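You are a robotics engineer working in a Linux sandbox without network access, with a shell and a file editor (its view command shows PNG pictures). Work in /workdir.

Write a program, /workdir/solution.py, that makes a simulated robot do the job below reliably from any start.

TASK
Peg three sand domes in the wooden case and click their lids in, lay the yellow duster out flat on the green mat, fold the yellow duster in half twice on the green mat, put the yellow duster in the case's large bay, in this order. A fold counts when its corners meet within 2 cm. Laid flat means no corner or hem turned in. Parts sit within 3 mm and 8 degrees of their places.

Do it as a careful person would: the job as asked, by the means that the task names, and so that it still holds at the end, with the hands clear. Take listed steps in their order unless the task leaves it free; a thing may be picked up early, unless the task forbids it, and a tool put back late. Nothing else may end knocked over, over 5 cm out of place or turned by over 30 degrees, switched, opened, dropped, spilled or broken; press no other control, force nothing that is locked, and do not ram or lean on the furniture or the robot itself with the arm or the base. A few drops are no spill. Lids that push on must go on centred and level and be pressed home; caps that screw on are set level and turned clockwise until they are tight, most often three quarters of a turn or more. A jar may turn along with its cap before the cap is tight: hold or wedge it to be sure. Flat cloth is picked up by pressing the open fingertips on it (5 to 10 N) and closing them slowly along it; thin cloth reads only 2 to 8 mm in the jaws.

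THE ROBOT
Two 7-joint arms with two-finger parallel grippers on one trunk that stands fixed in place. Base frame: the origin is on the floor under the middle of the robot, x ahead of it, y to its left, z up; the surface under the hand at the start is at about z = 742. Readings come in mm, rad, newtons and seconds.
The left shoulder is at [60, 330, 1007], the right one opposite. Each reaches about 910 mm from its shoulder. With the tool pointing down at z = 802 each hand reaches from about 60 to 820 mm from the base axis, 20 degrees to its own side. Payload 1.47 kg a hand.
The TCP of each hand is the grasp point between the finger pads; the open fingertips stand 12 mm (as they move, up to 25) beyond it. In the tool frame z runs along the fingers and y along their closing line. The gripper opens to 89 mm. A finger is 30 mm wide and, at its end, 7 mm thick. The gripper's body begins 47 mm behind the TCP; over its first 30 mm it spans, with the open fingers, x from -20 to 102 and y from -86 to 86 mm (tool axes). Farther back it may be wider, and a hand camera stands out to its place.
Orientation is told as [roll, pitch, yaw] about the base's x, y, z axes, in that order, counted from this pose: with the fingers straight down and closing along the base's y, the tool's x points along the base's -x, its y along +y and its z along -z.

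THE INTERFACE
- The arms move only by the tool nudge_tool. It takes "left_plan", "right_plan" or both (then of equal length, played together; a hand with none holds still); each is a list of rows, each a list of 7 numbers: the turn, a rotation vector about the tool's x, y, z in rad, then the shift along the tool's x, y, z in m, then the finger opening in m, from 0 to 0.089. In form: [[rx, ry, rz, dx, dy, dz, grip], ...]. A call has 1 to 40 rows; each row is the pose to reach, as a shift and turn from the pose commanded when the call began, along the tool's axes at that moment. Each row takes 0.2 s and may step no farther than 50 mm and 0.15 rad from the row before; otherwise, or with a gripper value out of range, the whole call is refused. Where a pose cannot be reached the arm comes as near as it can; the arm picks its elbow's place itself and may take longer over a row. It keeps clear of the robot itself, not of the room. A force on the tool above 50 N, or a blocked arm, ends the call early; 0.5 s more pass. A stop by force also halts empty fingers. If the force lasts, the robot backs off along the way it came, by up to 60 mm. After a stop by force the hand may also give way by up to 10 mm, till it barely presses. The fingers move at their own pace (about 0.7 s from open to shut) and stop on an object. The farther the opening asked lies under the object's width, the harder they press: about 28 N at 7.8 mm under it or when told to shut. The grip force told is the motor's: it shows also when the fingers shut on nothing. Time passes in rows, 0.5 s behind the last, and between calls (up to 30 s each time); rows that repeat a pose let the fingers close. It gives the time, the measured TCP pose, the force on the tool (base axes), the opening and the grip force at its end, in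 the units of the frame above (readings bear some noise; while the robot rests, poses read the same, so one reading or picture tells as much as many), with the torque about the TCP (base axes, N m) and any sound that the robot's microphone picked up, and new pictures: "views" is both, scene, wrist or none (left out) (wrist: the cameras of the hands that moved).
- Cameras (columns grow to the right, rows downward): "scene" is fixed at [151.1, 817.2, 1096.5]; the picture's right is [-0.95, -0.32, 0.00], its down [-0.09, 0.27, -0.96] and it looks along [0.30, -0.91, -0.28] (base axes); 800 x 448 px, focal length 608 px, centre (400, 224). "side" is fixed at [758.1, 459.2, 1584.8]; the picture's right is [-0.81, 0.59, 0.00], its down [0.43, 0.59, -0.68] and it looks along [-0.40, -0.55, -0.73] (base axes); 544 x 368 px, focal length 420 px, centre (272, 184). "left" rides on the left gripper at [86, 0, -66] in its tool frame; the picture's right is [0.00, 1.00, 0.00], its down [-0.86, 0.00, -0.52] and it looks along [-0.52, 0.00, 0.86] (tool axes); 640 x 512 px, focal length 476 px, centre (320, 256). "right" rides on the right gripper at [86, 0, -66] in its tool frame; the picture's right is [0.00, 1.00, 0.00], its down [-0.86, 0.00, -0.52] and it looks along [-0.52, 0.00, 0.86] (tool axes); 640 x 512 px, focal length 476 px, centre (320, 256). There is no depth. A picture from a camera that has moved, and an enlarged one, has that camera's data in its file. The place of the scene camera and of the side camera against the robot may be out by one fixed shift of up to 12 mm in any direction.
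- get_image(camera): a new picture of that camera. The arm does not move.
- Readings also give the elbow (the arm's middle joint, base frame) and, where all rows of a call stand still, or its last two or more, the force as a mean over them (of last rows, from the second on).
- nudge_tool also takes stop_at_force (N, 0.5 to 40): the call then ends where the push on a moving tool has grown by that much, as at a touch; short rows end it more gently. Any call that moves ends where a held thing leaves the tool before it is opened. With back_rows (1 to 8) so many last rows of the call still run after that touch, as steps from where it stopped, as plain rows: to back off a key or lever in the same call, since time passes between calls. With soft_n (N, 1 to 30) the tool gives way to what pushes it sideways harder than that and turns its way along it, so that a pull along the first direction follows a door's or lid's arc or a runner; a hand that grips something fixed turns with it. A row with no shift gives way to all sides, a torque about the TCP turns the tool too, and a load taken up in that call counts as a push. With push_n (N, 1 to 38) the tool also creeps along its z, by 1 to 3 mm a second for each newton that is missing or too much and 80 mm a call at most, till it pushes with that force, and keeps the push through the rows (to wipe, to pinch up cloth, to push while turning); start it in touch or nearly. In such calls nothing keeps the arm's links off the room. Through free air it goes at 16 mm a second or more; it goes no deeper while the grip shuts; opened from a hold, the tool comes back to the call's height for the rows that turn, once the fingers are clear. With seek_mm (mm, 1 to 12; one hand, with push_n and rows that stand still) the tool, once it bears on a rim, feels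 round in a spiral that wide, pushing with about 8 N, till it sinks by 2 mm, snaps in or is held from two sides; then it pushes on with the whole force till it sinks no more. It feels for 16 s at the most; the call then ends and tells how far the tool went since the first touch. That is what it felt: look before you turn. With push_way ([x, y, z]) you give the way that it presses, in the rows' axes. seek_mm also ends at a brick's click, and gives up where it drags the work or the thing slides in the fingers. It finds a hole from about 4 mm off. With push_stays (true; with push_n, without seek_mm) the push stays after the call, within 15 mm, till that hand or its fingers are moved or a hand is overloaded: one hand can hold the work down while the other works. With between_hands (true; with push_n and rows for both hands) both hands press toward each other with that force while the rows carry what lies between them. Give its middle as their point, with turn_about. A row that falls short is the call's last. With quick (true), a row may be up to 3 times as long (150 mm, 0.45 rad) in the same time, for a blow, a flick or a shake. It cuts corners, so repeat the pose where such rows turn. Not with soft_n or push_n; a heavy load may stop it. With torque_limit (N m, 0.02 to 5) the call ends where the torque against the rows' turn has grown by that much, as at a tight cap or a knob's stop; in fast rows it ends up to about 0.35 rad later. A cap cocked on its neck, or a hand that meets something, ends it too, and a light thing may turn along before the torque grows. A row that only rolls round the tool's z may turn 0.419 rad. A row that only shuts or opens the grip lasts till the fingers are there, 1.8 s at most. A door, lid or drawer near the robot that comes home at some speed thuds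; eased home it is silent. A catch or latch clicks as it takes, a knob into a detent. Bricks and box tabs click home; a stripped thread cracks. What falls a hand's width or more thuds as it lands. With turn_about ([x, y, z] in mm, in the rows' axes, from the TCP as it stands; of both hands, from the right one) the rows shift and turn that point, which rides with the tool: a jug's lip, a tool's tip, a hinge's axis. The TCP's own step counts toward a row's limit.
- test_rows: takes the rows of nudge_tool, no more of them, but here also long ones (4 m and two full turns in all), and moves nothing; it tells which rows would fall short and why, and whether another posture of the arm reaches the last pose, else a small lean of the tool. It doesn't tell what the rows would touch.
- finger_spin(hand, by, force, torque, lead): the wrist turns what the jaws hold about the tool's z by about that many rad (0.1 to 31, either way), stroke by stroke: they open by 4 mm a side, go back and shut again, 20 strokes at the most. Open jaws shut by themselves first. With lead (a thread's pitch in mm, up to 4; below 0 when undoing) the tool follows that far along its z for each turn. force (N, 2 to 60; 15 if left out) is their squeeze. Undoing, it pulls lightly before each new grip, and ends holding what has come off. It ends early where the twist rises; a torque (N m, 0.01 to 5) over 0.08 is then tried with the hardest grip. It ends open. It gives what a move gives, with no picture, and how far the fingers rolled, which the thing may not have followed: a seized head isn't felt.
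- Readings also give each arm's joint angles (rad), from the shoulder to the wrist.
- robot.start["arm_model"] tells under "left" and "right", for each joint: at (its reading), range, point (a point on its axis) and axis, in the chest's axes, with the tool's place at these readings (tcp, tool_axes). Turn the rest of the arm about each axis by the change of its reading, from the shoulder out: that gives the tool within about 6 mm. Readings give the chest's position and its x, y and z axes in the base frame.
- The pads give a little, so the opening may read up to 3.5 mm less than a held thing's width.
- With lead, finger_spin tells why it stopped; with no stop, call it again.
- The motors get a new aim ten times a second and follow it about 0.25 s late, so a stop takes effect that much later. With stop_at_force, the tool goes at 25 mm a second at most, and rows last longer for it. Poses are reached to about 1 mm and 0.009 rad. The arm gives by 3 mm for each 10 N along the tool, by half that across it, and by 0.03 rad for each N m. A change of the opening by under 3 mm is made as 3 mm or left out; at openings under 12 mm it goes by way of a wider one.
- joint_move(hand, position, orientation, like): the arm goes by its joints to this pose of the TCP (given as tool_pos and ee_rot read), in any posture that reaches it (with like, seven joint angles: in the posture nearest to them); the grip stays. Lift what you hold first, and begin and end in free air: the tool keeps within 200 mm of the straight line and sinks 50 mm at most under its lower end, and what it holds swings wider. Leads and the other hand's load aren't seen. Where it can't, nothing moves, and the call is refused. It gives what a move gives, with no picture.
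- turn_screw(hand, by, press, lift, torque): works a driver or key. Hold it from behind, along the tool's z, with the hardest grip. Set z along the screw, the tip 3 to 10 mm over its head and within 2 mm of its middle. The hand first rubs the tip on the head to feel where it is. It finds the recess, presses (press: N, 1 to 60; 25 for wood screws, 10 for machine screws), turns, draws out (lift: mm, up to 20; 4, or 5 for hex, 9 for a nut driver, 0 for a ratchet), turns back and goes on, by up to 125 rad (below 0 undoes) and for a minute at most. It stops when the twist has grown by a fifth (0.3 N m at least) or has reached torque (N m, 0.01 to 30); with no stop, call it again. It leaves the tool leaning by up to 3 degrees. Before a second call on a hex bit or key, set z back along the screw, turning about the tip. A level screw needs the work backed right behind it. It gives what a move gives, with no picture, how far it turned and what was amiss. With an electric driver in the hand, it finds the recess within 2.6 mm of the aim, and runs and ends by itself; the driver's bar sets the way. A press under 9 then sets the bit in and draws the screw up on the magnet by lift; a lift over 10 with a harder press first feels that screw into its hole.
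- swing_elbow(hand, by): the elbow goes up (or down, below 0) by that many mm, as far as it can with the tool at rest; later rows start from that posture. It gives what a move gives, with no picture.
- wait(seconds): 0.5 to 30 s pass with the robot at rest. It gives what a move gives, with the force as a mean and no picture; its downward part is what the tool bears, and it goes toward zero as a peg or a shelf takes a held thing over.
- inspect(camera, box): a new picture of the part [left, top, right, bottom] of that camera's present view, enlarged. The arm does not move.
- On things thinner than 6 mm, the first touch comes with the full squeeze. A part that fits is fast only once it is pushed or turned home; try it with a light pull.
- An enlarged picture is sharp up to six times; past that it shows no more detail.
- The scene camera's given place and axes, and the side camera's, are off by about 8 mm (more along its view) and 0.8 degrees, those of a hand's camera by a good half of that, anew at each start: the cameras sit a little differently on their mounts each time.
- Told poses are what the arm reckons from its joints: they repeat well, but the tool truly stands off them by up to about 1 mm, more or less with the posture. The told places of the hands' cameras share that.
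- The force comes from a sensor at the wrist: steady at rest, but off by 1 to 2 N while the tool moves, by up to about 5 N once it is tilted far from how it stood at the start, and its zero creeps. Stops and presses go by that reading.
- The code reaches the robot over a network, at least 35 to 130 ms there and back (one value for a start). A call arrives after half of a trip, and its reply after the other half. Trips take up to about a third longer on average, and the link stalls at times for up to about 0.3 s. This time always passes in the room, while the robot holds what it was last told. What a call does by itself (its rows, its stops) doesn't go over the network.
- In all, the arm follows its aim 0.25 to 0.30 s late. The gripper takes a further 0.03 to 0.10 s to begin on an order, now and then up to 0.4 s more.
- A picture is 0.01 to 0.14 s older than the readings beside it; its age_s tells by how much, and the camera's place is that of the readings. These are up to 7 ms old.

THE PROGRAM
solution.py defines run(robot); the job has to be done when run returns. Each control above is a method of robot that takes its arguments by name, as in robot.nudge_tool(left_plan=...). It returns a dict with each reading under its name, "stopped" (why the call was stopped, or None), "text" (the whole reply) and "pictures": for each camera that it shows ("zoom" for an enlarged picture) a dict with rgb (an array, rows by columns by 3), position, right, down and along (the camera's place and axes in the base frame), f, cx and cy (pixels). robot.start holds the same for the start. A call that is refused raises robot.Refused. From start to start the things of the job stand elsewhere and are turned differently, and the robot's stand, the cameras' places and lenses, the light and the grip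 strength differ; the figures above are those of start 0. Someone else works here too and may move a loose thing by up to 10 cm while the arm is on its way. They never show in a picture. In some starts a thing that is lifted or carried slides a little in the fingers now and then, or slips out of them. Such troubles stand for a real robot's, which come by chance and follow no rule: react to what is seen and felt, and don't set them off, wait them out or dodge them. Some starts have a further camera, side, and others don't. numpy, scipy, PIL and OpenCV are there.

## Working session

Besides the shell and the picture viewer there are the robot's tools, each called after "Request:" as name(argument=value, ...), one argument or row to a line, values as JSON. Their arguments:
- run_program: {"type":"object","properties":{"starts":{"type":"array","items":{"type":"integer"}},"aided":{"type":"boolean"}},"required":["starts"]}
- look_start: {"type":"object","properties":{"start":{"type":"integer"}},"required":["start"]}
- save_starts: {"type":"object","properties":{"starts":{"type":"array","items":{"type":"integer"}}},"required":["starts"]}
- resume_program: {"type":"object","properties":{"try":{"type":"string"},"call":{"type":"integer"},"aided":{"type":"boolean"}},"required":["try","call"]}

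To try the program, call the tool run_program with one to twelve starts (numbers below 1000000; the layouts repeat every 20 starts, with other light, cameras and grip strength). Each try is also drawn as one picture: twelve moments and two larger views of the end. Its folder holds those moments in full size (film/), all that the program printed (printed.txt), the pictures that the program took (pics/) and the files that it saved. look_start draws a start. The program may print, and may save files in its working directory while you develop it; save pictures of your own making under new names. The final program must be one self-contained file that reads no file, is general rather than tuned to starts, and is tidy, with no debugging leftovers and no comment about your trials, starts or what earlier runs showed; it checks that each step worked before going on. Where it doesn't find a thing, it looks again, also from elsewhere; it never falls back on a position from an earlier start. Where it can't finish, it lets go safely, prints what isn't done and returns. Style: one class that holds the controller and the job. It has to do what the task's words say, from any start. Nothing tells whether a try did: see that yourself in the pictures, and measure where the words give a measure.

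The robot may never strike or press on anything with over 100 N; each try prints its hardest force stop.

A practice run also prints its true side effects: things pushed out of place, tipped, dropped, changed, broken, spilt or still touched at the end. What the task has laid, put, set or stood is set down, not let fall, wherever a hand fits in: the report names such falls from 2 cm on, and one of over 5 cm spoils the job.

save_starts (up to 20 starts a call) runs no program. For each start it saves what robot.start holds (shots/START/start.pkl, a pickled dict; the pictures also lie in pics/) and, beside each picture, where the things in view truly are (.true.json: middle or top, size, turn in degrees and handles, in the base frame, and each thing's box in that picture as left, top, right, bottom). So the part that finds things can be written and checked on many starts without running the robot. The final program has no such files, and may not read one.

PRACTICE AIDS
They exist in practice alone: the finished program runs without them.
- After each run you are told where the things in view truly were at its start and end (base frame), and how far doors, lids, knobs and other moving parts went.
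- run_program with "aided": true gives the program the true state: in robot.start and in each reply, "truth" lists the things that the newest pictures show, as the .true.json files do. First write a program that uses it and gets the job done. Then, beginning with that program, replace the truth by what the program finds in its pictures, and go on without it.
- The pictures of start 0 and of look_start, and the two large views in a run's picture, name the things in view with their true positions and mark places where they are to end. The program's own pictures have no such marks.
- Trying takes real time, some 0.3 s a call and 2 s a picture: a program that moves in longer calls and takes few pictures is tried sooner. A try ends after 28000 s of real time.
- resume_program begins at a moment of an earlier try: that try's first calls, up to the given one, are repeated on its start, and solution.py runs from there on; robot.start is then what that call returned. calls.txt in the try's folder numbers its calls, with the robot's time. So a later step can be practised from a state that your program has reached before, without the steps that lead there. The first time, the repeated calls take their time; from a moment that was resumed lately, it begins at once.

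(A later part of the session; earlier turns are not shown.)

View /workdir/tmp/a.png

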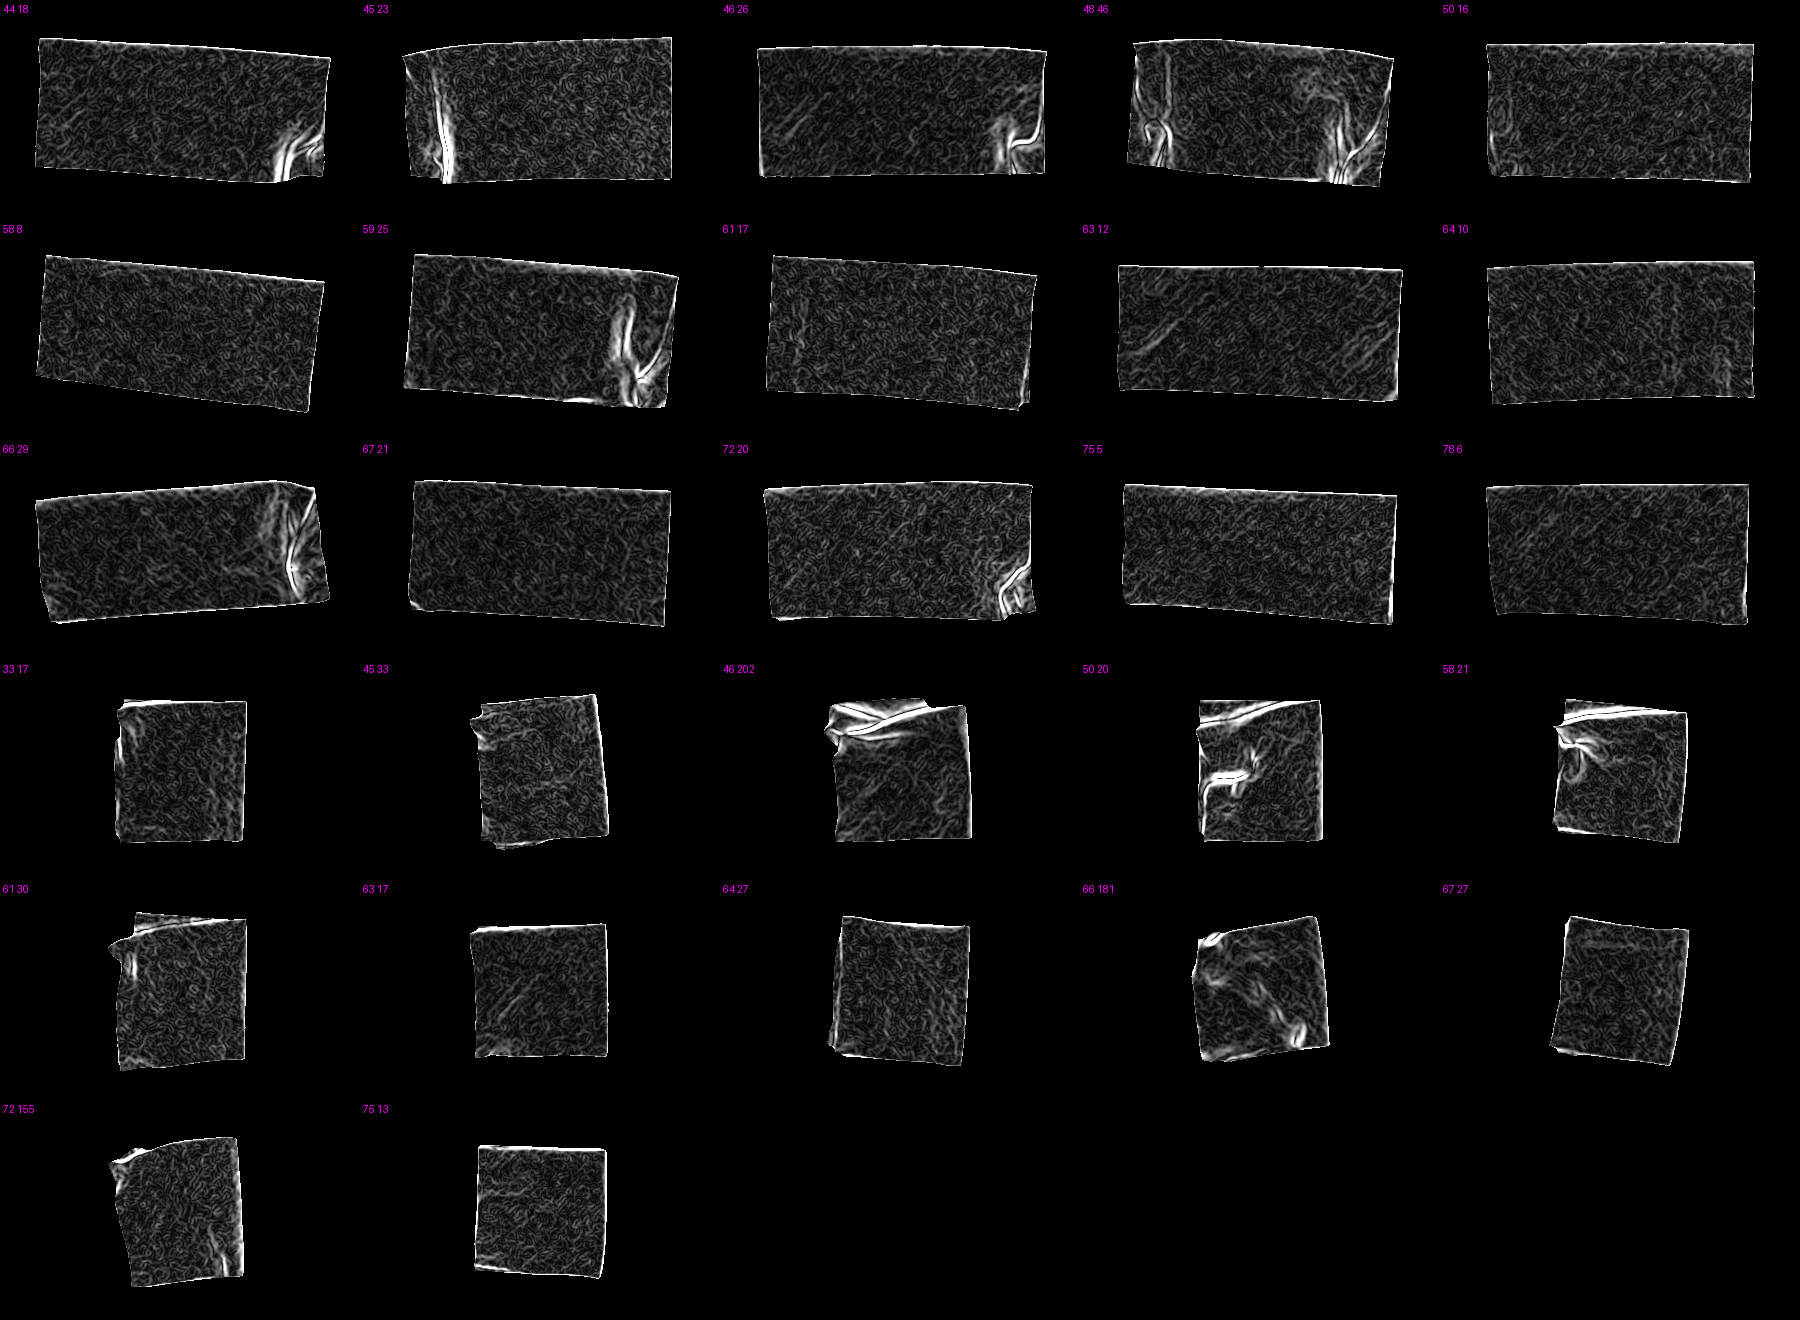

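```bash
cd /workdir; cp -r src src_044; cat tools/mockfold.py; cat tools/mock.py | cut -c1-200
```

```text
import sys; sys.path[:0]=['/workdir','/workdir/tools']
from mock import *
import os; os.chdir('/workdir/tmp')
for k in map(int,sys.argv[1:]):
    m=Mock(k); j=Job(m); m.job=j; j.say=lambda *a:None; j.keep=lambda *a:None; j.cloth_truth=lambda:None; j.gaps=lambda *a:None; j.zoom=lambda *a:None; j.true_corners=lambda *a:None
    j.log=lambda *a,**k:(print(*a,**k) if a[0][:6] in os.environ.get('SHOW','astrid stance elbow MISS way').split() else None)
    c=j.thing('wooden case')['centre']; x0=max(c[0]-166,330+0.5*max(0,c[1]-70)); yl=c[1]-170; o=np.array([x0,yl])
    j.case=np.r_[c[:2],0.]; j.mat=j.case[:2]-[191,660]; j.wall=j.mat[1]-30; j.near_x=x0; j.left_y=yl
    j.mode=dict(j.MODE,film=False,**eval(os.environ.get('M','{}'))); j.outline_seen=lambda *a:np.zeros((0,2))
    print('=====',k,c); j.posture('left',*j.rest_pose('left')[:2]); j.posture('right',*j.rest_pose('right')[:2]); t=time.time()
    dx=float(os.environ.get('DX',35))
    j.corner_of=lambda o,g,*a:g; j.lower_hem=lambda hem,o,i:(o,i)
    dy=float(os.environ.get('DY',75)); fx=float(os.environ.get('FX',0))
    m.polys=[rect(o+[fx+156,-187],0,312,330),rect(o+[dx+156,-dy-83],0,312,165),rect(o+[dx+232,-dy-83],0,160,165),rect(o+[90,-85],0,160,165),rect(j.case[:2]+[37,0],0,160,165)]
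    j.look_over=lambda:None; j.refine_box=lambda p,h,t,c:c
    print(j.put_duster_away(),'cpu',time.time()-t,'margin',m.marg)
import os,sys,pickle,copy,time; sys.path[:0]=['/workdir','/workdir/tools']
from solution import *; from kin import Kin
class Mock:
    class Refused(Exception): pass
    def __init__(s,k):
        s.start=pickle.load(open(f'/workdir/shots/{k}/start.pkl','rb')); s.start['truth']=json.load(open(f'/workdir/shots/{k}/pics/000_scene.true.json'))['things']
        s.r=copy.copy(s.start); s.job=None; s.worst=0; s.gap=1e9
        s.P={h:np.array(s.r[h+'_tool_pos']) for h in HANDS}; s.R={h:Rotation.from_euler('xyz',s.r[h+'_ee_rot']).as_matrix()@DOWN for h in HANDS}
        s.K={h:Kin(s.start,h) for h in HANDS}; s.q={h:np.array(s.r[h+'_joint angles']) for h in HANDS}; s.marg=1e9
    def out(s):
        s.r=copy.copy(s.r)
        for h in HANDS:
            s.r[h+'_tool_pos']=s.P[h].round(1).tolist(); s.r[h+'_ee_rot']=Rotation.from_matrix(s.R[h]@DOWN).as_euler('xyz').tolist()
            s.r[h+'_joint angles']=s.q[h]; s.r[h+'_elbow']=s.K[h].fk(s.q[h])[2][3]
        s.r['text']=''; return s.r
    def nudge_tool(s,left_plan=None,right_plan=None,**kw):
        tr={}
        for h,pl in zip(HANDS,(left_plan,right_plan)):
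            if pl is None: continue
            pl=np.array(pl); assert 1<=len(pl)<=40
            k=3 if kw.get('quick') else 1
            assert norm(np.diff(np.r_[[[0,0,0]],pl[:,3:6]],axis=0)).max()<=0.05*k
            Rs=Rotation.from_rotvec(np.r_[[[0,0,0]],pl[:,:3]]); assert (Rs[:-1].inv()*Rs[1:]).magnitude().max()<=0.15*k
            assert 0<=pl[:,6].min() and pl[:,6].max()<=0.089
            Ps=s.P[h]+pl[:,3:6]@s.R[h].T*1000; Ms=s.R[h]@Rs[1:].as_matrix()
            y=s.job.attitude[h][0]; os=[]
            for M in Ms: os.append(attitude_of(M,y)); y=os[-1][0]
            m=s.job.misfit(h,Ps,np.array(os))
            if m.max()>12:
                i=m.argmax(); a=s.job.arm(h,Ps[i:i+1],np.array(os[i:i+1])); print('   MISFIT',h,round(m.max()),Ps[i].round(),os[i].round(2),'span',a.span.round(),'bend',a.bend.round(2),'roll',a.roll.r
            w=(1e9,); lim=(1e9,); trace=[s.q[h].round(2).tolist()]
            for P,M,o in zip(Ps,Ms,os):
                s.q[h]=s.K[h].ik(s.q[h],P,M,n=3); J=s.K[h].fk(s.q[h])[2]
                trace.append((P.round().tolist(),o.round(2).tolist(),s.q[h].round(2).tolist()))
                w=min(w,(J[3,1]-s.job.wall,P.round().tolist(),o.round(1).tolist(),s.q[h].round(2).tolist()))
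                lim=min(lim,(min((s.q[h]-s.K[h].rng[:,0]).min(),(s.K[h].rng[:,1]-s.q[h]).min()),P.round().tolist(),s.q[h].round(2).tolist()))
            if h=='right':
                s.marg=min(s.marg,w[0])
                if w[0]<146: print('   WALL',round(w[0]),*w[1:])
            if lim[0]<0.03:
                print("   LIMIT",h,*lim[1:])
                if __import__("os").environ.get("TRACE"): print(*trace,sep="\n"); sys.exit()
            tr[h]=[SimpleNamespace(place=p,attitude=o) for p,o in zip(Ps,os)]
            s.P[h],s.R[h]=Ps[-1],Ms[-1]; g=pl[-1,6]*1000
            s.r[h+'_width']=max(g,4); s.r[h+'_finger_force']=20 if g<1.6 else 0
        n=len(next(iter(tr.values())))
        for h in HANDS: tr.setdefault(h,[SimpleNamespace(place=s.P[h],attitude=s.job.attitude[h])]*n)
        g=[s.job.arms_gap(a,b) for a,b in zip(tr['left'],tr['right'])]
        if min(g)<-5: i=int(np.argmin(g)); print('   GAP',round(min(g)),tr['left'][i].place.round(),tr['right'][i].place.round(),kw)
        s.r['t']+=0.2*n+0.5
        return s.out()
    def joint_move(s,hand,position,orientation,like):
        s.P[hand]=np.array(position); s.R[hand]=Rotation.from_euler('xyz',orientation).as_matrix()@DOWN; s.q[hand]=s.K[hand].near(np.array(like),s.P[hand],s.R[hand]); return s.out()
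    def get_image(s,camera):
        if camera=='scene': return s.start
        R=s.R[camera]; p=dict(position=s.P[camera]+R@CAMERA,right=R[:,1],down=R@[-.856,0,-.517],along=R@[-.517,0,.856],f=476,cx=320,cy=256)
        im=np.full((512,640,3),(70,110,90),np.uint8); poly=s.polys.pop(0) if len(s.polys)>1 else s.polys[0]
        cv2.fillPoly(im,[(project(p,np.c_[poly,np.full(len(poly),744)])*8).astype(np.int32)],(200,160,45),cv2.LINE_AA,3); p['rgb']=im
        return {'pictures':{camera:p}}
def rect(c,a,l,w): return np.array([c+heading(a)*i*l/2+perp(heading(a))*k*w/2 for i,k in((1,1),(-1,1),(-1,-1),(1,-1))])
if __name__=='__main__':
  import os; os.chdir('/workdir/tmp')
  for k in map(int,sys.argv[1:]):
    m=Mock(k); j=Job(m); m.job=j; j.say=lambda *a:None; j.keep=lambda *a:None; j.cloth_truth=lambda:None
    c=j.thing('wooden case')['centre']; j.mock=1; x0=max(c[0]-166,330+0.5*max(0,c[1]-70)); yl=c[1]-170; d=np.array(j.thing('yellow duster')['centre'][:2]); o=np.array([x0,yl])
    dr=-perp(heading(2.45))
    m.polys=[d+np.array([[-130,0],[-30,-60],[90,-50],[130,10],[0,60]]), o+np.array([[80,-70],[40,-180],[290,-390],[150,-100]]),
      o+np.array([[5,10],[5,-400],[100,-380],[270,-170]]), o+np.array([[280,-20],[250,0],[10,0],[10,-325],[250,-325],[320,-250]]),
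      *[o+np.array([[310,0],[15,0],[0,-15],[0,-325],[310,-325]])+[x,0] for x in (0,75,0)], o+np.array([[280,-20],[250,0],[10,0],[10,-325],[250,-325],[320,-250]]), rect(o+[160,-165],0,316,334),
      rect(o+[130,-130],2.8,320,160), rect(o+[60,-75]+heading(-.25)*75,-.25,160,160)]
    print('=====',k,c); j.case=np.r_[c[:2],0.]; j.mat=j.case[:2]-[191,660]; j.wall=j.mat[1]-30; j.near_x=x0; j.left_y=yl; j.zoom=lambda *a:None; j.gaps=lambda *a:None; j.picture0=j.picture; j.picture=
```

```bash
cd /workdir; cat src/d_1parts.py | cut -c1-200; cat src/a_solid.py | head -30
```

```text
    # ------------------------------------------------------------------ domes and lids: taking them up

    def clearance(self, points):
        """How far points lie from the mat, the board, and the case with its pegs and pegged domes."""
        z, (x, y) = points[..., 2], np.moveaxis(local(points, self.case), -1, 0)
        bays = np.minimum(*(outside(abs(x - middle) - half, abs(y) - BAY_HALF, CASE_FLOOR - z)
                            for middle, half in ((BAY_OFFSET, BAY_HALF), (PEG_OFFSET, PEG_BAY_HALF))))
        gaps = [z - TABLE, np.maximum(outside(abs(x) - CASE_HALF[0], abs(y) - CASE_HALF[1], z - CASE_TOP), -bays)]
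        for row, pegged in zip(PEG_ROW, self.pegged):
            radius, top = (21, DOME.seat + DOME.foot) if pegged else (PEG.radius, PEG_TOP)
            gaps.append(outside(np.hypot(x - PEG_OFFSET, y - row) - radius, z - top))
        if self.board is not None:
            gaps.append(outside(*np.moveaxis(abs(local(points, self.board)) - BOARD_HALF, -1, 0), z - BOARD_TOP))
        return np.min(gaps, 0)

    def crowding(self, points, but):
        """How far points lie from the loose things, all but the one at this place."""
        gaps = [np.full(points.shape[:-1], 99.0)]
        for solid in (DOME, LID):
            gaps += [norm(points - p) - 1.3 * solid.radius for p in self.loose[solid.kind] if norm(p - but) > solid.radius + 8]
        return np.min(gaps, 0)

    def look_at(self, aim, tilt):
        """Takes the left camera to where it sees a thing from above, or that much aslant, with nothing in the way."""
        easy, options = self.easy_yaw('left', aim), []
        for yaw in easy + np.arange(-6, 7) * 0.42:
            place, attitude = self.view_pose('left', aim, 170 if tilt else 220, yaw, tilt)
            eye = unit(place + axes_of(attitude) @ CAMERA - aim)
            sight = aim + np.linspace(12, 60, 13)[:, None] * eye
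            room = min(self.clearance(sight).min(), self.crowding(sight, aim).min(), LID.radius + 3)
            options.append((0.5 * abs(yaw - easy) + 0.5 * abs(yaw - self.attitude['left'][0]) + 12 * abs(np.arccos(eye[2]) - tilt)
                            - room + self.misfit('left', place[None], attitude[None])[0], place, attitude))
        self.travel({'left': (*min(options, key=lambda option: option[0])[1:], 89)}, 830)

    def examine(self, solid, guess):
        """The pose of a dome or lid near guess, from a look from above and one aslant; None if there is none."""
        reach = 0.5 * solid.radius + 8
        self.look_at(guess, 0)
        wide = self.picture('left', solid.kind + 'wide')
        self.case = self.refine_box(wide, CASE_HALF, CASE_TOP, self.case)
        if self.board is not None:
            self.board = self.refine_box(wide, BOARD_HALF, BOARD_TOP, self.board)
        pics = [self.zoom('left', guess, 1.2 * solid.radius + reach, solid.kind + 'top')]
        part = self.fit(solid, pics, guess, reach)
        self.tell('top', part)  #dbg
        if part.match < 0.3:
            return None
        guess = on_plane(pics[0], project(pics[0], part.centre), guess[2])
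        self.look_at(guess, CAMERA_TILT)
        pics.append(self.zoom('left', guess, 1.2 * solid.radius + 9, solid.kind + 'side'))
        part = self.fit(solid, pics, guess, 7)
        self.tell('both', part)  #dbg
        gap = self.clearance(part.centre - UP * solid.foot)
        if part.tilt < 0.06 and abs(gap) < 2:
            part.centre = part.centre - UP * gap
        return part if part.match > 0.42 else None

    def plan_grasp(self, part):
        """How the fingers can close on a part: along its axis if it stands, else from straight above, and then best
        across its axis, with the part at the pads' corner over which the hand will tip to stand it up.
        The hand leans only as far as the arm needs it to."""
        solid, stands = part.solid, part.tilt < 0.5
        easy = self.easy_yaw('left', part.centre)
        shape = np.r_[finger_points(solid.opening), finger_points(solid.width)]
        yaws, offsets, depths = np.array(list(itertools.product(
            easy + wrap(self.case[2] - easy, np.pi / 32) + np.arange(-27, 28) * np.pi / 32,
            np.linspace(-1, 1, 9) * (9.0 if solid is LID else 4), solid.depths if stands else (5.6, 4.9, 4.2, 3.5)))).T
        cost = 0.15 * abs(yaws - easy) + 0.9 * (depths.max() - depths)
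        if stands:
            cost += 0.1 * abs(offsets)
        else:
            askew = abs(wrap(yaws + np.pi - bearing(part.axis)))
            cost += np.minimum(3 * askew + 0.6 * (offsets - offsets.min()), 4 + 0.1 * abs(offsets))
        for pitch, inward in ((0, 0), (0.1, 0), (-0.1, 0), (0, 0.06), (0.2, 0), (-0.2, 0), (0, 0.12), (0.3, 0), (-0.3, 0), (0.45, 0)):
            attitudes = np.c_[yaws, pitch * heading(yaws).T + inward * heading(easy) - unit(part.axis[:2]) * part.tilt * stands]
            axes = axes_of(attitudes)
            places = part.centre - offsets[:, None] * axes[..., 0] + (depths - tip_length(solid.width))[:, None] * axes[..., 2]
            reached = np.flatnonzero(self.misfit('left', places, attitudes, 145) == 0)
            points = places[reached, None] + shape @ axes[reached].transpose(0, 2, 1)
            gaps = self.clearance(points).min(1)
            if (gaps > 0.5).any():
                crowded = np.maximum(8 - self.crowding(points, part.centre).min(1), 0)
                k = reached[np.argmin(cost[reached] + 0.6 * np.maximum(3.5 - gaps, 0) + 0.3 * crowded + 100 * (gaps <= 0.5))]
                ways = [axes[k] @ [aside, 0, -2 * solid.foot - 18] for aside in (0, 3, -3, 6, -6)]
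                rooms = [min(self.clearance(places[k] + np.linspace(0.15, 1, 9)[:, None, None] * way + shape @ axes[k].T).min(), 4)
                         for way in ways]
                self.log('grasp yaw %.2f pitch %.2f %.2f off %.1f depth %.1f gap %.1f cost %.1f' % (yaws[k], pitch, inward, offsets[k], depths[k], gaps[reached == k][0], cost[k]), np.round(rooms, 1)) 
                return SimpleNamespace(place=places[k], attitude=attitudes[k], way=ways[np.argmax(rooms)], room=max(rooms))
        return None

    def make_room(self, part):
        """Pushes the board a little away from a part that lies close beside it; tells whether it did."""
        if self.board is None or self.board_pushes > 2:
            return False
        beside = local(part.centre, self.board)
        if not 0 < outside(*(abs(beside) - BOARD_HALF)) < 32:
            return False
        across = np.argmax(abs(beside) - BOARD_HALF)
        out, along = np.eye(2)[across] * np.sign(beside[across]), np.eye(2)[1 - across]
        easy = self.easy_yaw('left', part.centre)
        attitude = np.array([easy + wrap(self.board[2] + bearing(along) - easy, np.pi), 0, 0])
        for share in sorted(np.linspace(-0.8, 0.8, 17), key=abs):
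            start, end = (at(placed(BOARD_HALF * (out + share * along) + out * off, self.board), TABLE + 2.5) + FINGERTIP
                          for off in (10, -4))
            points = start + finger_points(0) @ axes_of(attitude).T
            if (min(self.clearance(points).min(), self.crowding(points, part.centre).min(), norm(points - part.centre).min() - 11) > 1.5
                    and self.misfit('left', start[None], attitude[None], 145)[0] < 10):
                self.board_pushes += 1
                self.travel({'left': (start + UP * 35, attitude, 0)}, 830)
                if not self.feel(start, 5):
                    self.feel(end, 12)
                    self.shift(['left'], 3 * unit(start - end))
                self.shift(['left'], UP * 60)
                return True
        return False

    def feel(self, place, force, step=5):
        """Moves the left hand slowly to a place; tells whether it met something on the way."""
        self.play({'left': [(place, None, None)]}, step=step, stop_at_force=force)
        return bool(self.reply['stopped'])

    def take(self, part, grasp):
        solid, axes = part.solid, axes_of(grasp.attitude)
        self.travel({'left': (grasp.place + grasp.way + UP * 8, grasp.attitude, solid.opening)}, 830)
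        self.play({'left': [(grasp.place + grasp.way, None, None)]}, hold=1)
        if self.feel(grasp.place, 6) and norm(self.place['left'] - grasp.place) > 1.7:
            raise Trouble(f'the fingers met something beside a {solid.kind}')
        self.play({'left': [(None, None, solid.width + 3), (None, None, solid.width - 1), (None, None, solid.width - 8)]}, hold=2)
        self.say('gripped %s' % np.round(self.read('left', 'tool_pos') - grasp.place, 1), ['left'])  #dbg
        if self.read('left', 'width') < solid.width - 5 or self.read('left', 'finger_force') < 4:
            raise Trouble(f'the fingers missed a {solid.kind}')
        offset = (part.centre - self.read('left', 'tool_pos')) @ axes * [1, 0, 1]
        self.held = SimpleNamespace(solid=solid, offset=offset, axis=part.axis @ axes)
        self.play({'left': [(self.place['left'] + unit(grasp.way) * 14, None, None)]}, step=7)
        self.play({'left': [(at(self.place['left'], 835 + solid.foot), None, None)]}, step=25)

    def holding_pose(self, centre, yaw):
        """The tool's pose that has the held part upright at centre."""
        axes = axes_of([yaw, 0, 0])
        axis = axes @ self.held.axis
        axes = Rotation.from_rotvec(unit(np.cross(axis, UP)) * np.arccos(np.clip(axis[2], -1, 1))).as_matrix() @ axes
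        return centre - axes @ self.held.offset, attitude_of(axes, yaw)

    def set_down(self):
        """Sets the held part on bare mat, as nearly upright as the hand can tip it."""
        held, here = self.held, self.place['left']
        free = self.free[self.free[:, 0] > self.mat[0] + 100] if len(self.free) > 9 else np.array([at(here, TABLE)])
        spot = free[np.argmin(norm(free - here) + 9 * np.maximum(abs(norm((free - self.shoulder['left'])[:, :2]) - 440) - 130, 0))]
        easy = self.easy_yaw('left', spot)
        yaws, tips = np.array(list(itertools.product(easy + np.arange(-13, 14) * 0.2, np.arange(-3, 23) * 0.05))).T
        attitudes = np.c_[yaws, -tips[:, None] * heading(yaws).T]
        axes = axes_of(attitudes)
        rise = (axes @ held.axis)[:, 2]
        radii, heights = np.concatenate(held.solid.parts).T
        under = (np.outer(np.sqrt(1 - np.minimum(rise ** 2, 1)), radii) - np.outer(rise, heights)).max(1)
        fingers = -((finger_points(held.solid.width) - held.offset) @ axes.transpose(0, 2, 1))[..., 2].min(1)
        places = spot + UP * np.maximum(under, fingers)[:, None] - axes @ held.offset
        k = np.argmin(np.arccos(np.clip(rise, -1, 1)) + 0.2 * np.maximum(fingers - under, 0) + 0.03 * abs(yaws - easy)
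                      + self.misfit('left', places, attitudes))
        self.log('set down at', np.round(spot), 'yaw %.2f tip %.2f tilt %.2f drop %.1f' % (yaws[k], tips[k], np.arccos(min(rise[k], 1)), fingers[k] - under[k]))  #dbg
        middle, level = places[k] + axes[k] @ held.offset + UP * 14, attitudes[k] * [1, 0, 0]
        self.carry(middle + UP * 10 - axes_of(level) @ held.offset, level)
        self.play({'left': [(middle - axes_of(o) @ held.offset, o, None) for o in np.linspace(level, attitudes[k], 4)[1:]]}, hold=1)
        self.feel(places[k], 3)
        self.drop_hold()

    def carry(self, place, attitude):
        """Takes the held part to a pose, gently and over all that stands on the table."""
        start = self.place['left']
        height = max(start[2], place[2], 835 + self.held.solid.foot)
        self.play({'left': [(at(start, height), None, None), (at(place, height), attitude, None), (place, None, None)]}, step=35, hold=1)

    def drop_hold(self, spare=8.0):
        """Opens the fingers a little round the held part and draws them off it."""
        solid, self.held = self.held.solid, None
        self.play({'left': [(None, None, solid.width + w) for w in (-2, 2, spare)]}, hold=2)
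        self.shift(['left'], UP * (2 * solid.foot + 8), step=10)
        self.shift(['left'], UP * 35)

    # ------------------------------------------------------------------ domes and lids: putting them in

    def aim_at(self, target, place, gap):
        """Holds the part upright at a gap over a target, and looks at both until they are in line.
        Gives the place of the target's top, and the tool's pose that has the part's foot on it."""
        held, easy = self.held, self.easy_yaw('left', place)
        yaw = easy + wrap(self.case[2] - easy, np.pi)
        for look in range(4):
            top = place + UP * target.parts[-1][-1, 1]
            pose = self.holding_pose(top + UP * (gap + held.solid.foot), yaw)
            if norm(pose[1][1:]) > held.solid.slant:
                raise Trouble(f'the {held.solid.kind} sits askew in the fingers')
            if not look:
                self.carry(*pose)
            elif norm(pose[0] - self.place['left']) < 2.5 and norm(pose[1] - self.attitude['left']) < 0.06:
                return top, pose[0] - UP * gap, pose[1]
            else:
                self.play({'left': [(*pose, None)]}, hold=1)
            here, axes = self.read('left', 'tool_pos'), self.tool_axes('left')
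            centre, axis = here + axes @ held.offset, axes @ held.axis
            pics = [self.zoom('left', centre, 1.2 * held.solid.radius + 5, held.solid.kind + 'held')]
            part = self.refine(held.solid, pics, centre, axis, 0.7, 0.1)
            slid = self.fit(held.solid, pics, centre, 6, 0.7, axis)
            self.tell('held %s' % np.round((part.centre - here) @ axes - held.offset, 1), part); self.tell('slid', slid)  #dbg
            part = slid if slid.score > 1.15 * part.score + 3 else part
            seen = self.fit_upright(target, [self.zoom('left', place, 1.2 * target.radius + 9, target.kind + 'aim')], place, 7)
            self.tell('target %s' % np.round(seen.centre - place, 1), seen)  #dbg
            if part.match < 0.25 or seen.match < 0.28:
                raise Trouble(f'the {held.solid.kind} or its place is not where it should be')
            held.offset, held.axis, place = (part.centre - here) @ axes, part.axis @ axes, at(seen.centre, place[2])
        raise Trouble(f'the {held.solid.kind} does not come in line')

    def insert(self, target, place, gap, depth, enough):
        """Lowers the held part onto or into a target, by that depth if it will go, and at least far enough.
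        Where it bears on the rim, it is lifted and aimed again, a hair aside from the third time on."""
        for attempt in range(5):
            top, touch, attitude = self.aim_at(target, place, gap)
            touch = touch + at(0.5 * (attempt > 1) * heading(2.1 * attempt), 0)
            for height in (12, 8, 5, 3):
                self.play({'left': [(touch + UP * height, attitude, None)]}, step=18, hold=1)
                self.log('  line', np.round(self.read('left', 'tool_pos') - touch, 2))  #dbg
            self.feel(touch - UP * depth, 4, step=1.5)
            self.say('in %s' % np.round(self.read('left', 'tool_pos') - touch, 1), ['left'])  #dbg
            if touch[2] - self.read('left', 'tool_pos')[2] > enough:
                return
            self.shift(['left'], UP * 15, step=8)
            place = at(top, place[2])
        raise Trouble(f'a {self.held.solid.kind} does not go in')

    def peg_dome(self, k):
        self.insert(PEG, self.peg(k), 55, PEG_TOP - CASE_FLOOR, 3.5)
        self.shift(['left'], 0, push_n=4, hold=4)
        self.drop_hold(7)
        seat, pics = at(self.peg(k), DOME.seat), []
        for tilt in (CAMERA_TILT, 0):
            self.look_at(seat + UP * DOME.foot, tilt)
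            pics.append(self.zoom('left', seat, 38, 'domeseat'))
        dome = self.fit(DOME, pics, seat, 6, 0.5)
        self.tell('seat %s' % np.round(dome.centre - seat, 1), dome)  #dbg
        if dome.match > 0.3 and dome.tilt < 0.08 and norm(dome.centre[:2] - seat[:2]) < 8 and abs(dome.centre[2] - seat[2]) < 4:
            self.pegged[k] = True

    def lid_in_collar(self, k):
        """The place of the lid in this peg's dome, once home; None if the collar shows empty."""
        seat = at(self.peg(k), DOME.seat)
        self.look_at(seat + UP * DOME.foot, 0)
        pic = self.zoom('left', seat, 34, 'lidseat')
        collar = at(self.fit_upright(DOME, [pic], seat, 7).centre, LID.seat)
        rings = collar + np.c_[heading(np.arange(24) * np.pi / 12).T, np.zeros(24)] * np.array([3.5, 7.2, 11.5])[:, None, None]
        inside, rim, around = cv2.remap(pic['rgb'][..., 1], project(pic, rings).astype(np.float32), None, cv2.INTER_LINEAR)
        self.log('collar', np.round(collar, 1), np.percentile(inside, 30), np.median(rim), around.max())  #dbg
        return collar if np.percentile(inside, 30) > 0.65 * np.median(rim) > around.max() else None

    def click_lid(self, k):
        """Sets the held lid in the collar and presses it with the shut fingertips, harder each time, until it snaps.
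        The arm gives outward under a push, so the hand draws inward by as much."""
        snaps = self.snaps
        self.insert(DOME, at(self.peg(k), DOME.seat), 26, 2.6, 1.3)
        self.drop_hold()
        for force in (10, 16, 25, 0):
            lid = self.lid_in_collar(k)
            if lid is None or self.lidded[k] or not force:
                break
            handle, easy = lid + UP * LID_HANDLE + FINGERTIP, self.easy_yaw('left', lid)
            self.travel({'left': (handle + UP * 25, np.array([easy, 0, 0]), 0)})
            self.shift(['left'], -UP * 19, step=10, hold=1)
            self.feel(handle - UP * 2, 2, step=2)
            self.say('on handle %.1f' % (self.read('left', 'tool_pos')[2] - handle[2]), ['left'])  #dbg
            self.shift(['left'], at(0.12 * force * heading(easy), 0), push_n=force, step=0.4, hold=4)
            self.say('pressed %.1f' % (self.read('left', 'tool_pos')[2] - handle[2]), ['left'])  #dbg
            height = self.read('left', 'tool_pos')[2] - handle[2]
            self.lidded[k] = bool(abs(height) < 2.5 and (self.snaps > snaps or force > 20))
            self.shift(['left'], UP * 30, step=15)
        if lid is None:
            self.lidded[k] = None

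    def next_part(self, solid):
        """Examines the likely places, those that misled before last, until a dome or lid shows."""
        for guess in sorted(self.loose[solid.kind], key=lambda p: sum(norm(p - q) < 8 for q in self.mistaken))[:5]:
            part = self.examine(solid, guess)
            if part:
                part.guess = guess
                return part
            self.mistaken.append(guess)
        return None

    def fit_parts(self, solid, done, put_in):
        """Brings a dome or a lid to each peg where it is not yet done."""
        unseen = 0
        for _ in range(self.mode['parts']):
            if None not in done or unseen > 4:
                break
            try:
                self.look_over(unseen)
                part = self.next_part(solid)
                if part is None:
                    unseen += 1
                    continue
                grasp = self.plan_grasp(part)
                if (grasp is None or grasp.room < 2.5) and self.make_room(part):
                    continue
                if grasp is None:
                    self.mistaken.append(part.guess)
                    unseen += 1
                    continue
                self.take(part, grasp)
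                if part.tilt < 0.5:
                    put_in(done.index(None))
                else:
                    self.set_down()
            except Trouble as trouble:
                self.log('TROUBLE', trouble)  #dbg
                self.recover()
        return all(done)

    def recover(self):
        """Frees the left hand: it backs off, and sets down what it still holds."""
        for _ in range(3):
            try:
                if self.held and self.read('left', 'width') < self.held.solid.width - 5:
                    self.held = None
                if not self.held:
                    self.shift(['left'], 0, grip=min(self.read('left', 'width') + 6, 89), hold=1)
                self.lift(['left'], max(850 - self.place['left'][2], 5))
                if self.held:
                    self.set_down()
                return
            except Trouble as trouble:
                self.log('TROUBLE again', trouble)  #dbg
                self.free = self.free[norm(self.free - self.fingertip('left') * [1, 1, 0] - UP * TABLE) > 60]
        raise Trouble('the left hand cannot be freed')
def sphere_points(count):
    k = np.arange(count) + 0.5
    z = 1 - 2 * k / count
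    return np.c_[np.sqrt(1 - z * z)[:, None] * heading(2.39996 * k).T, z]


def turned(kind, parts, rings, step, **handling):
    """A turned thing: convex parts as (radius, height) from its middle, its creases, and the spacing of the points
    that stand for its edges. For handling: its width in the jaws, their opening round it, how far below its middle
    the fingertips may go (best first), how far the hand may lean to put it in, and the height of its middle once
    it is in its place."""
    return SimpleNamespace(kind=kind, parts=[np.array(p, float) for p in parts], rings=rings, step=step, outlines={},
                           radius=max(r for p in parts for r, _ in p), foot=-parts[0][0][1], **handling)


LID = turned('lid', [[(5.6, -6.75), (5.6, -0.25)], [(7.3, -0.25), (7.3, 0.3)], [(6.1, 0.3), (6.1, 1.6), (5.7, 2.4), (4.2, 3.1)]],
             [(5.6, -6.75), (7.3, -0.25), (7.3, 0.3), (6.1, 0.3)], 0.8,
             width=14.4, opening=22, depths=(3.7,), slant=0.23, seat=CASE_FLOOR + 36.3)
DOME = turned('dome', [[(22.6, -18), (22.4, -17), (20.5, -13.5)],
                       [(20.5, -13.5), (20.5, -3), (20.3, 1), (19.6, 5), (18.3, 9), (15.8, 13), (12.2, 16), (9, 18)]],
              [(8.3, 18), (6.35, 18)], 1.8, width=40.8, opening=52, depths=(9, 7, 5), slant=0.55, seat=CASE_FLOOR + 18)
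PEG = turned('peg', [[(12.2, -7), (12.2, -0.6), (11.6, 0)]], [(11.6, 0)], 1.5)
AXES = sphere_points(360)
LID_HANDLE = 6.4
```

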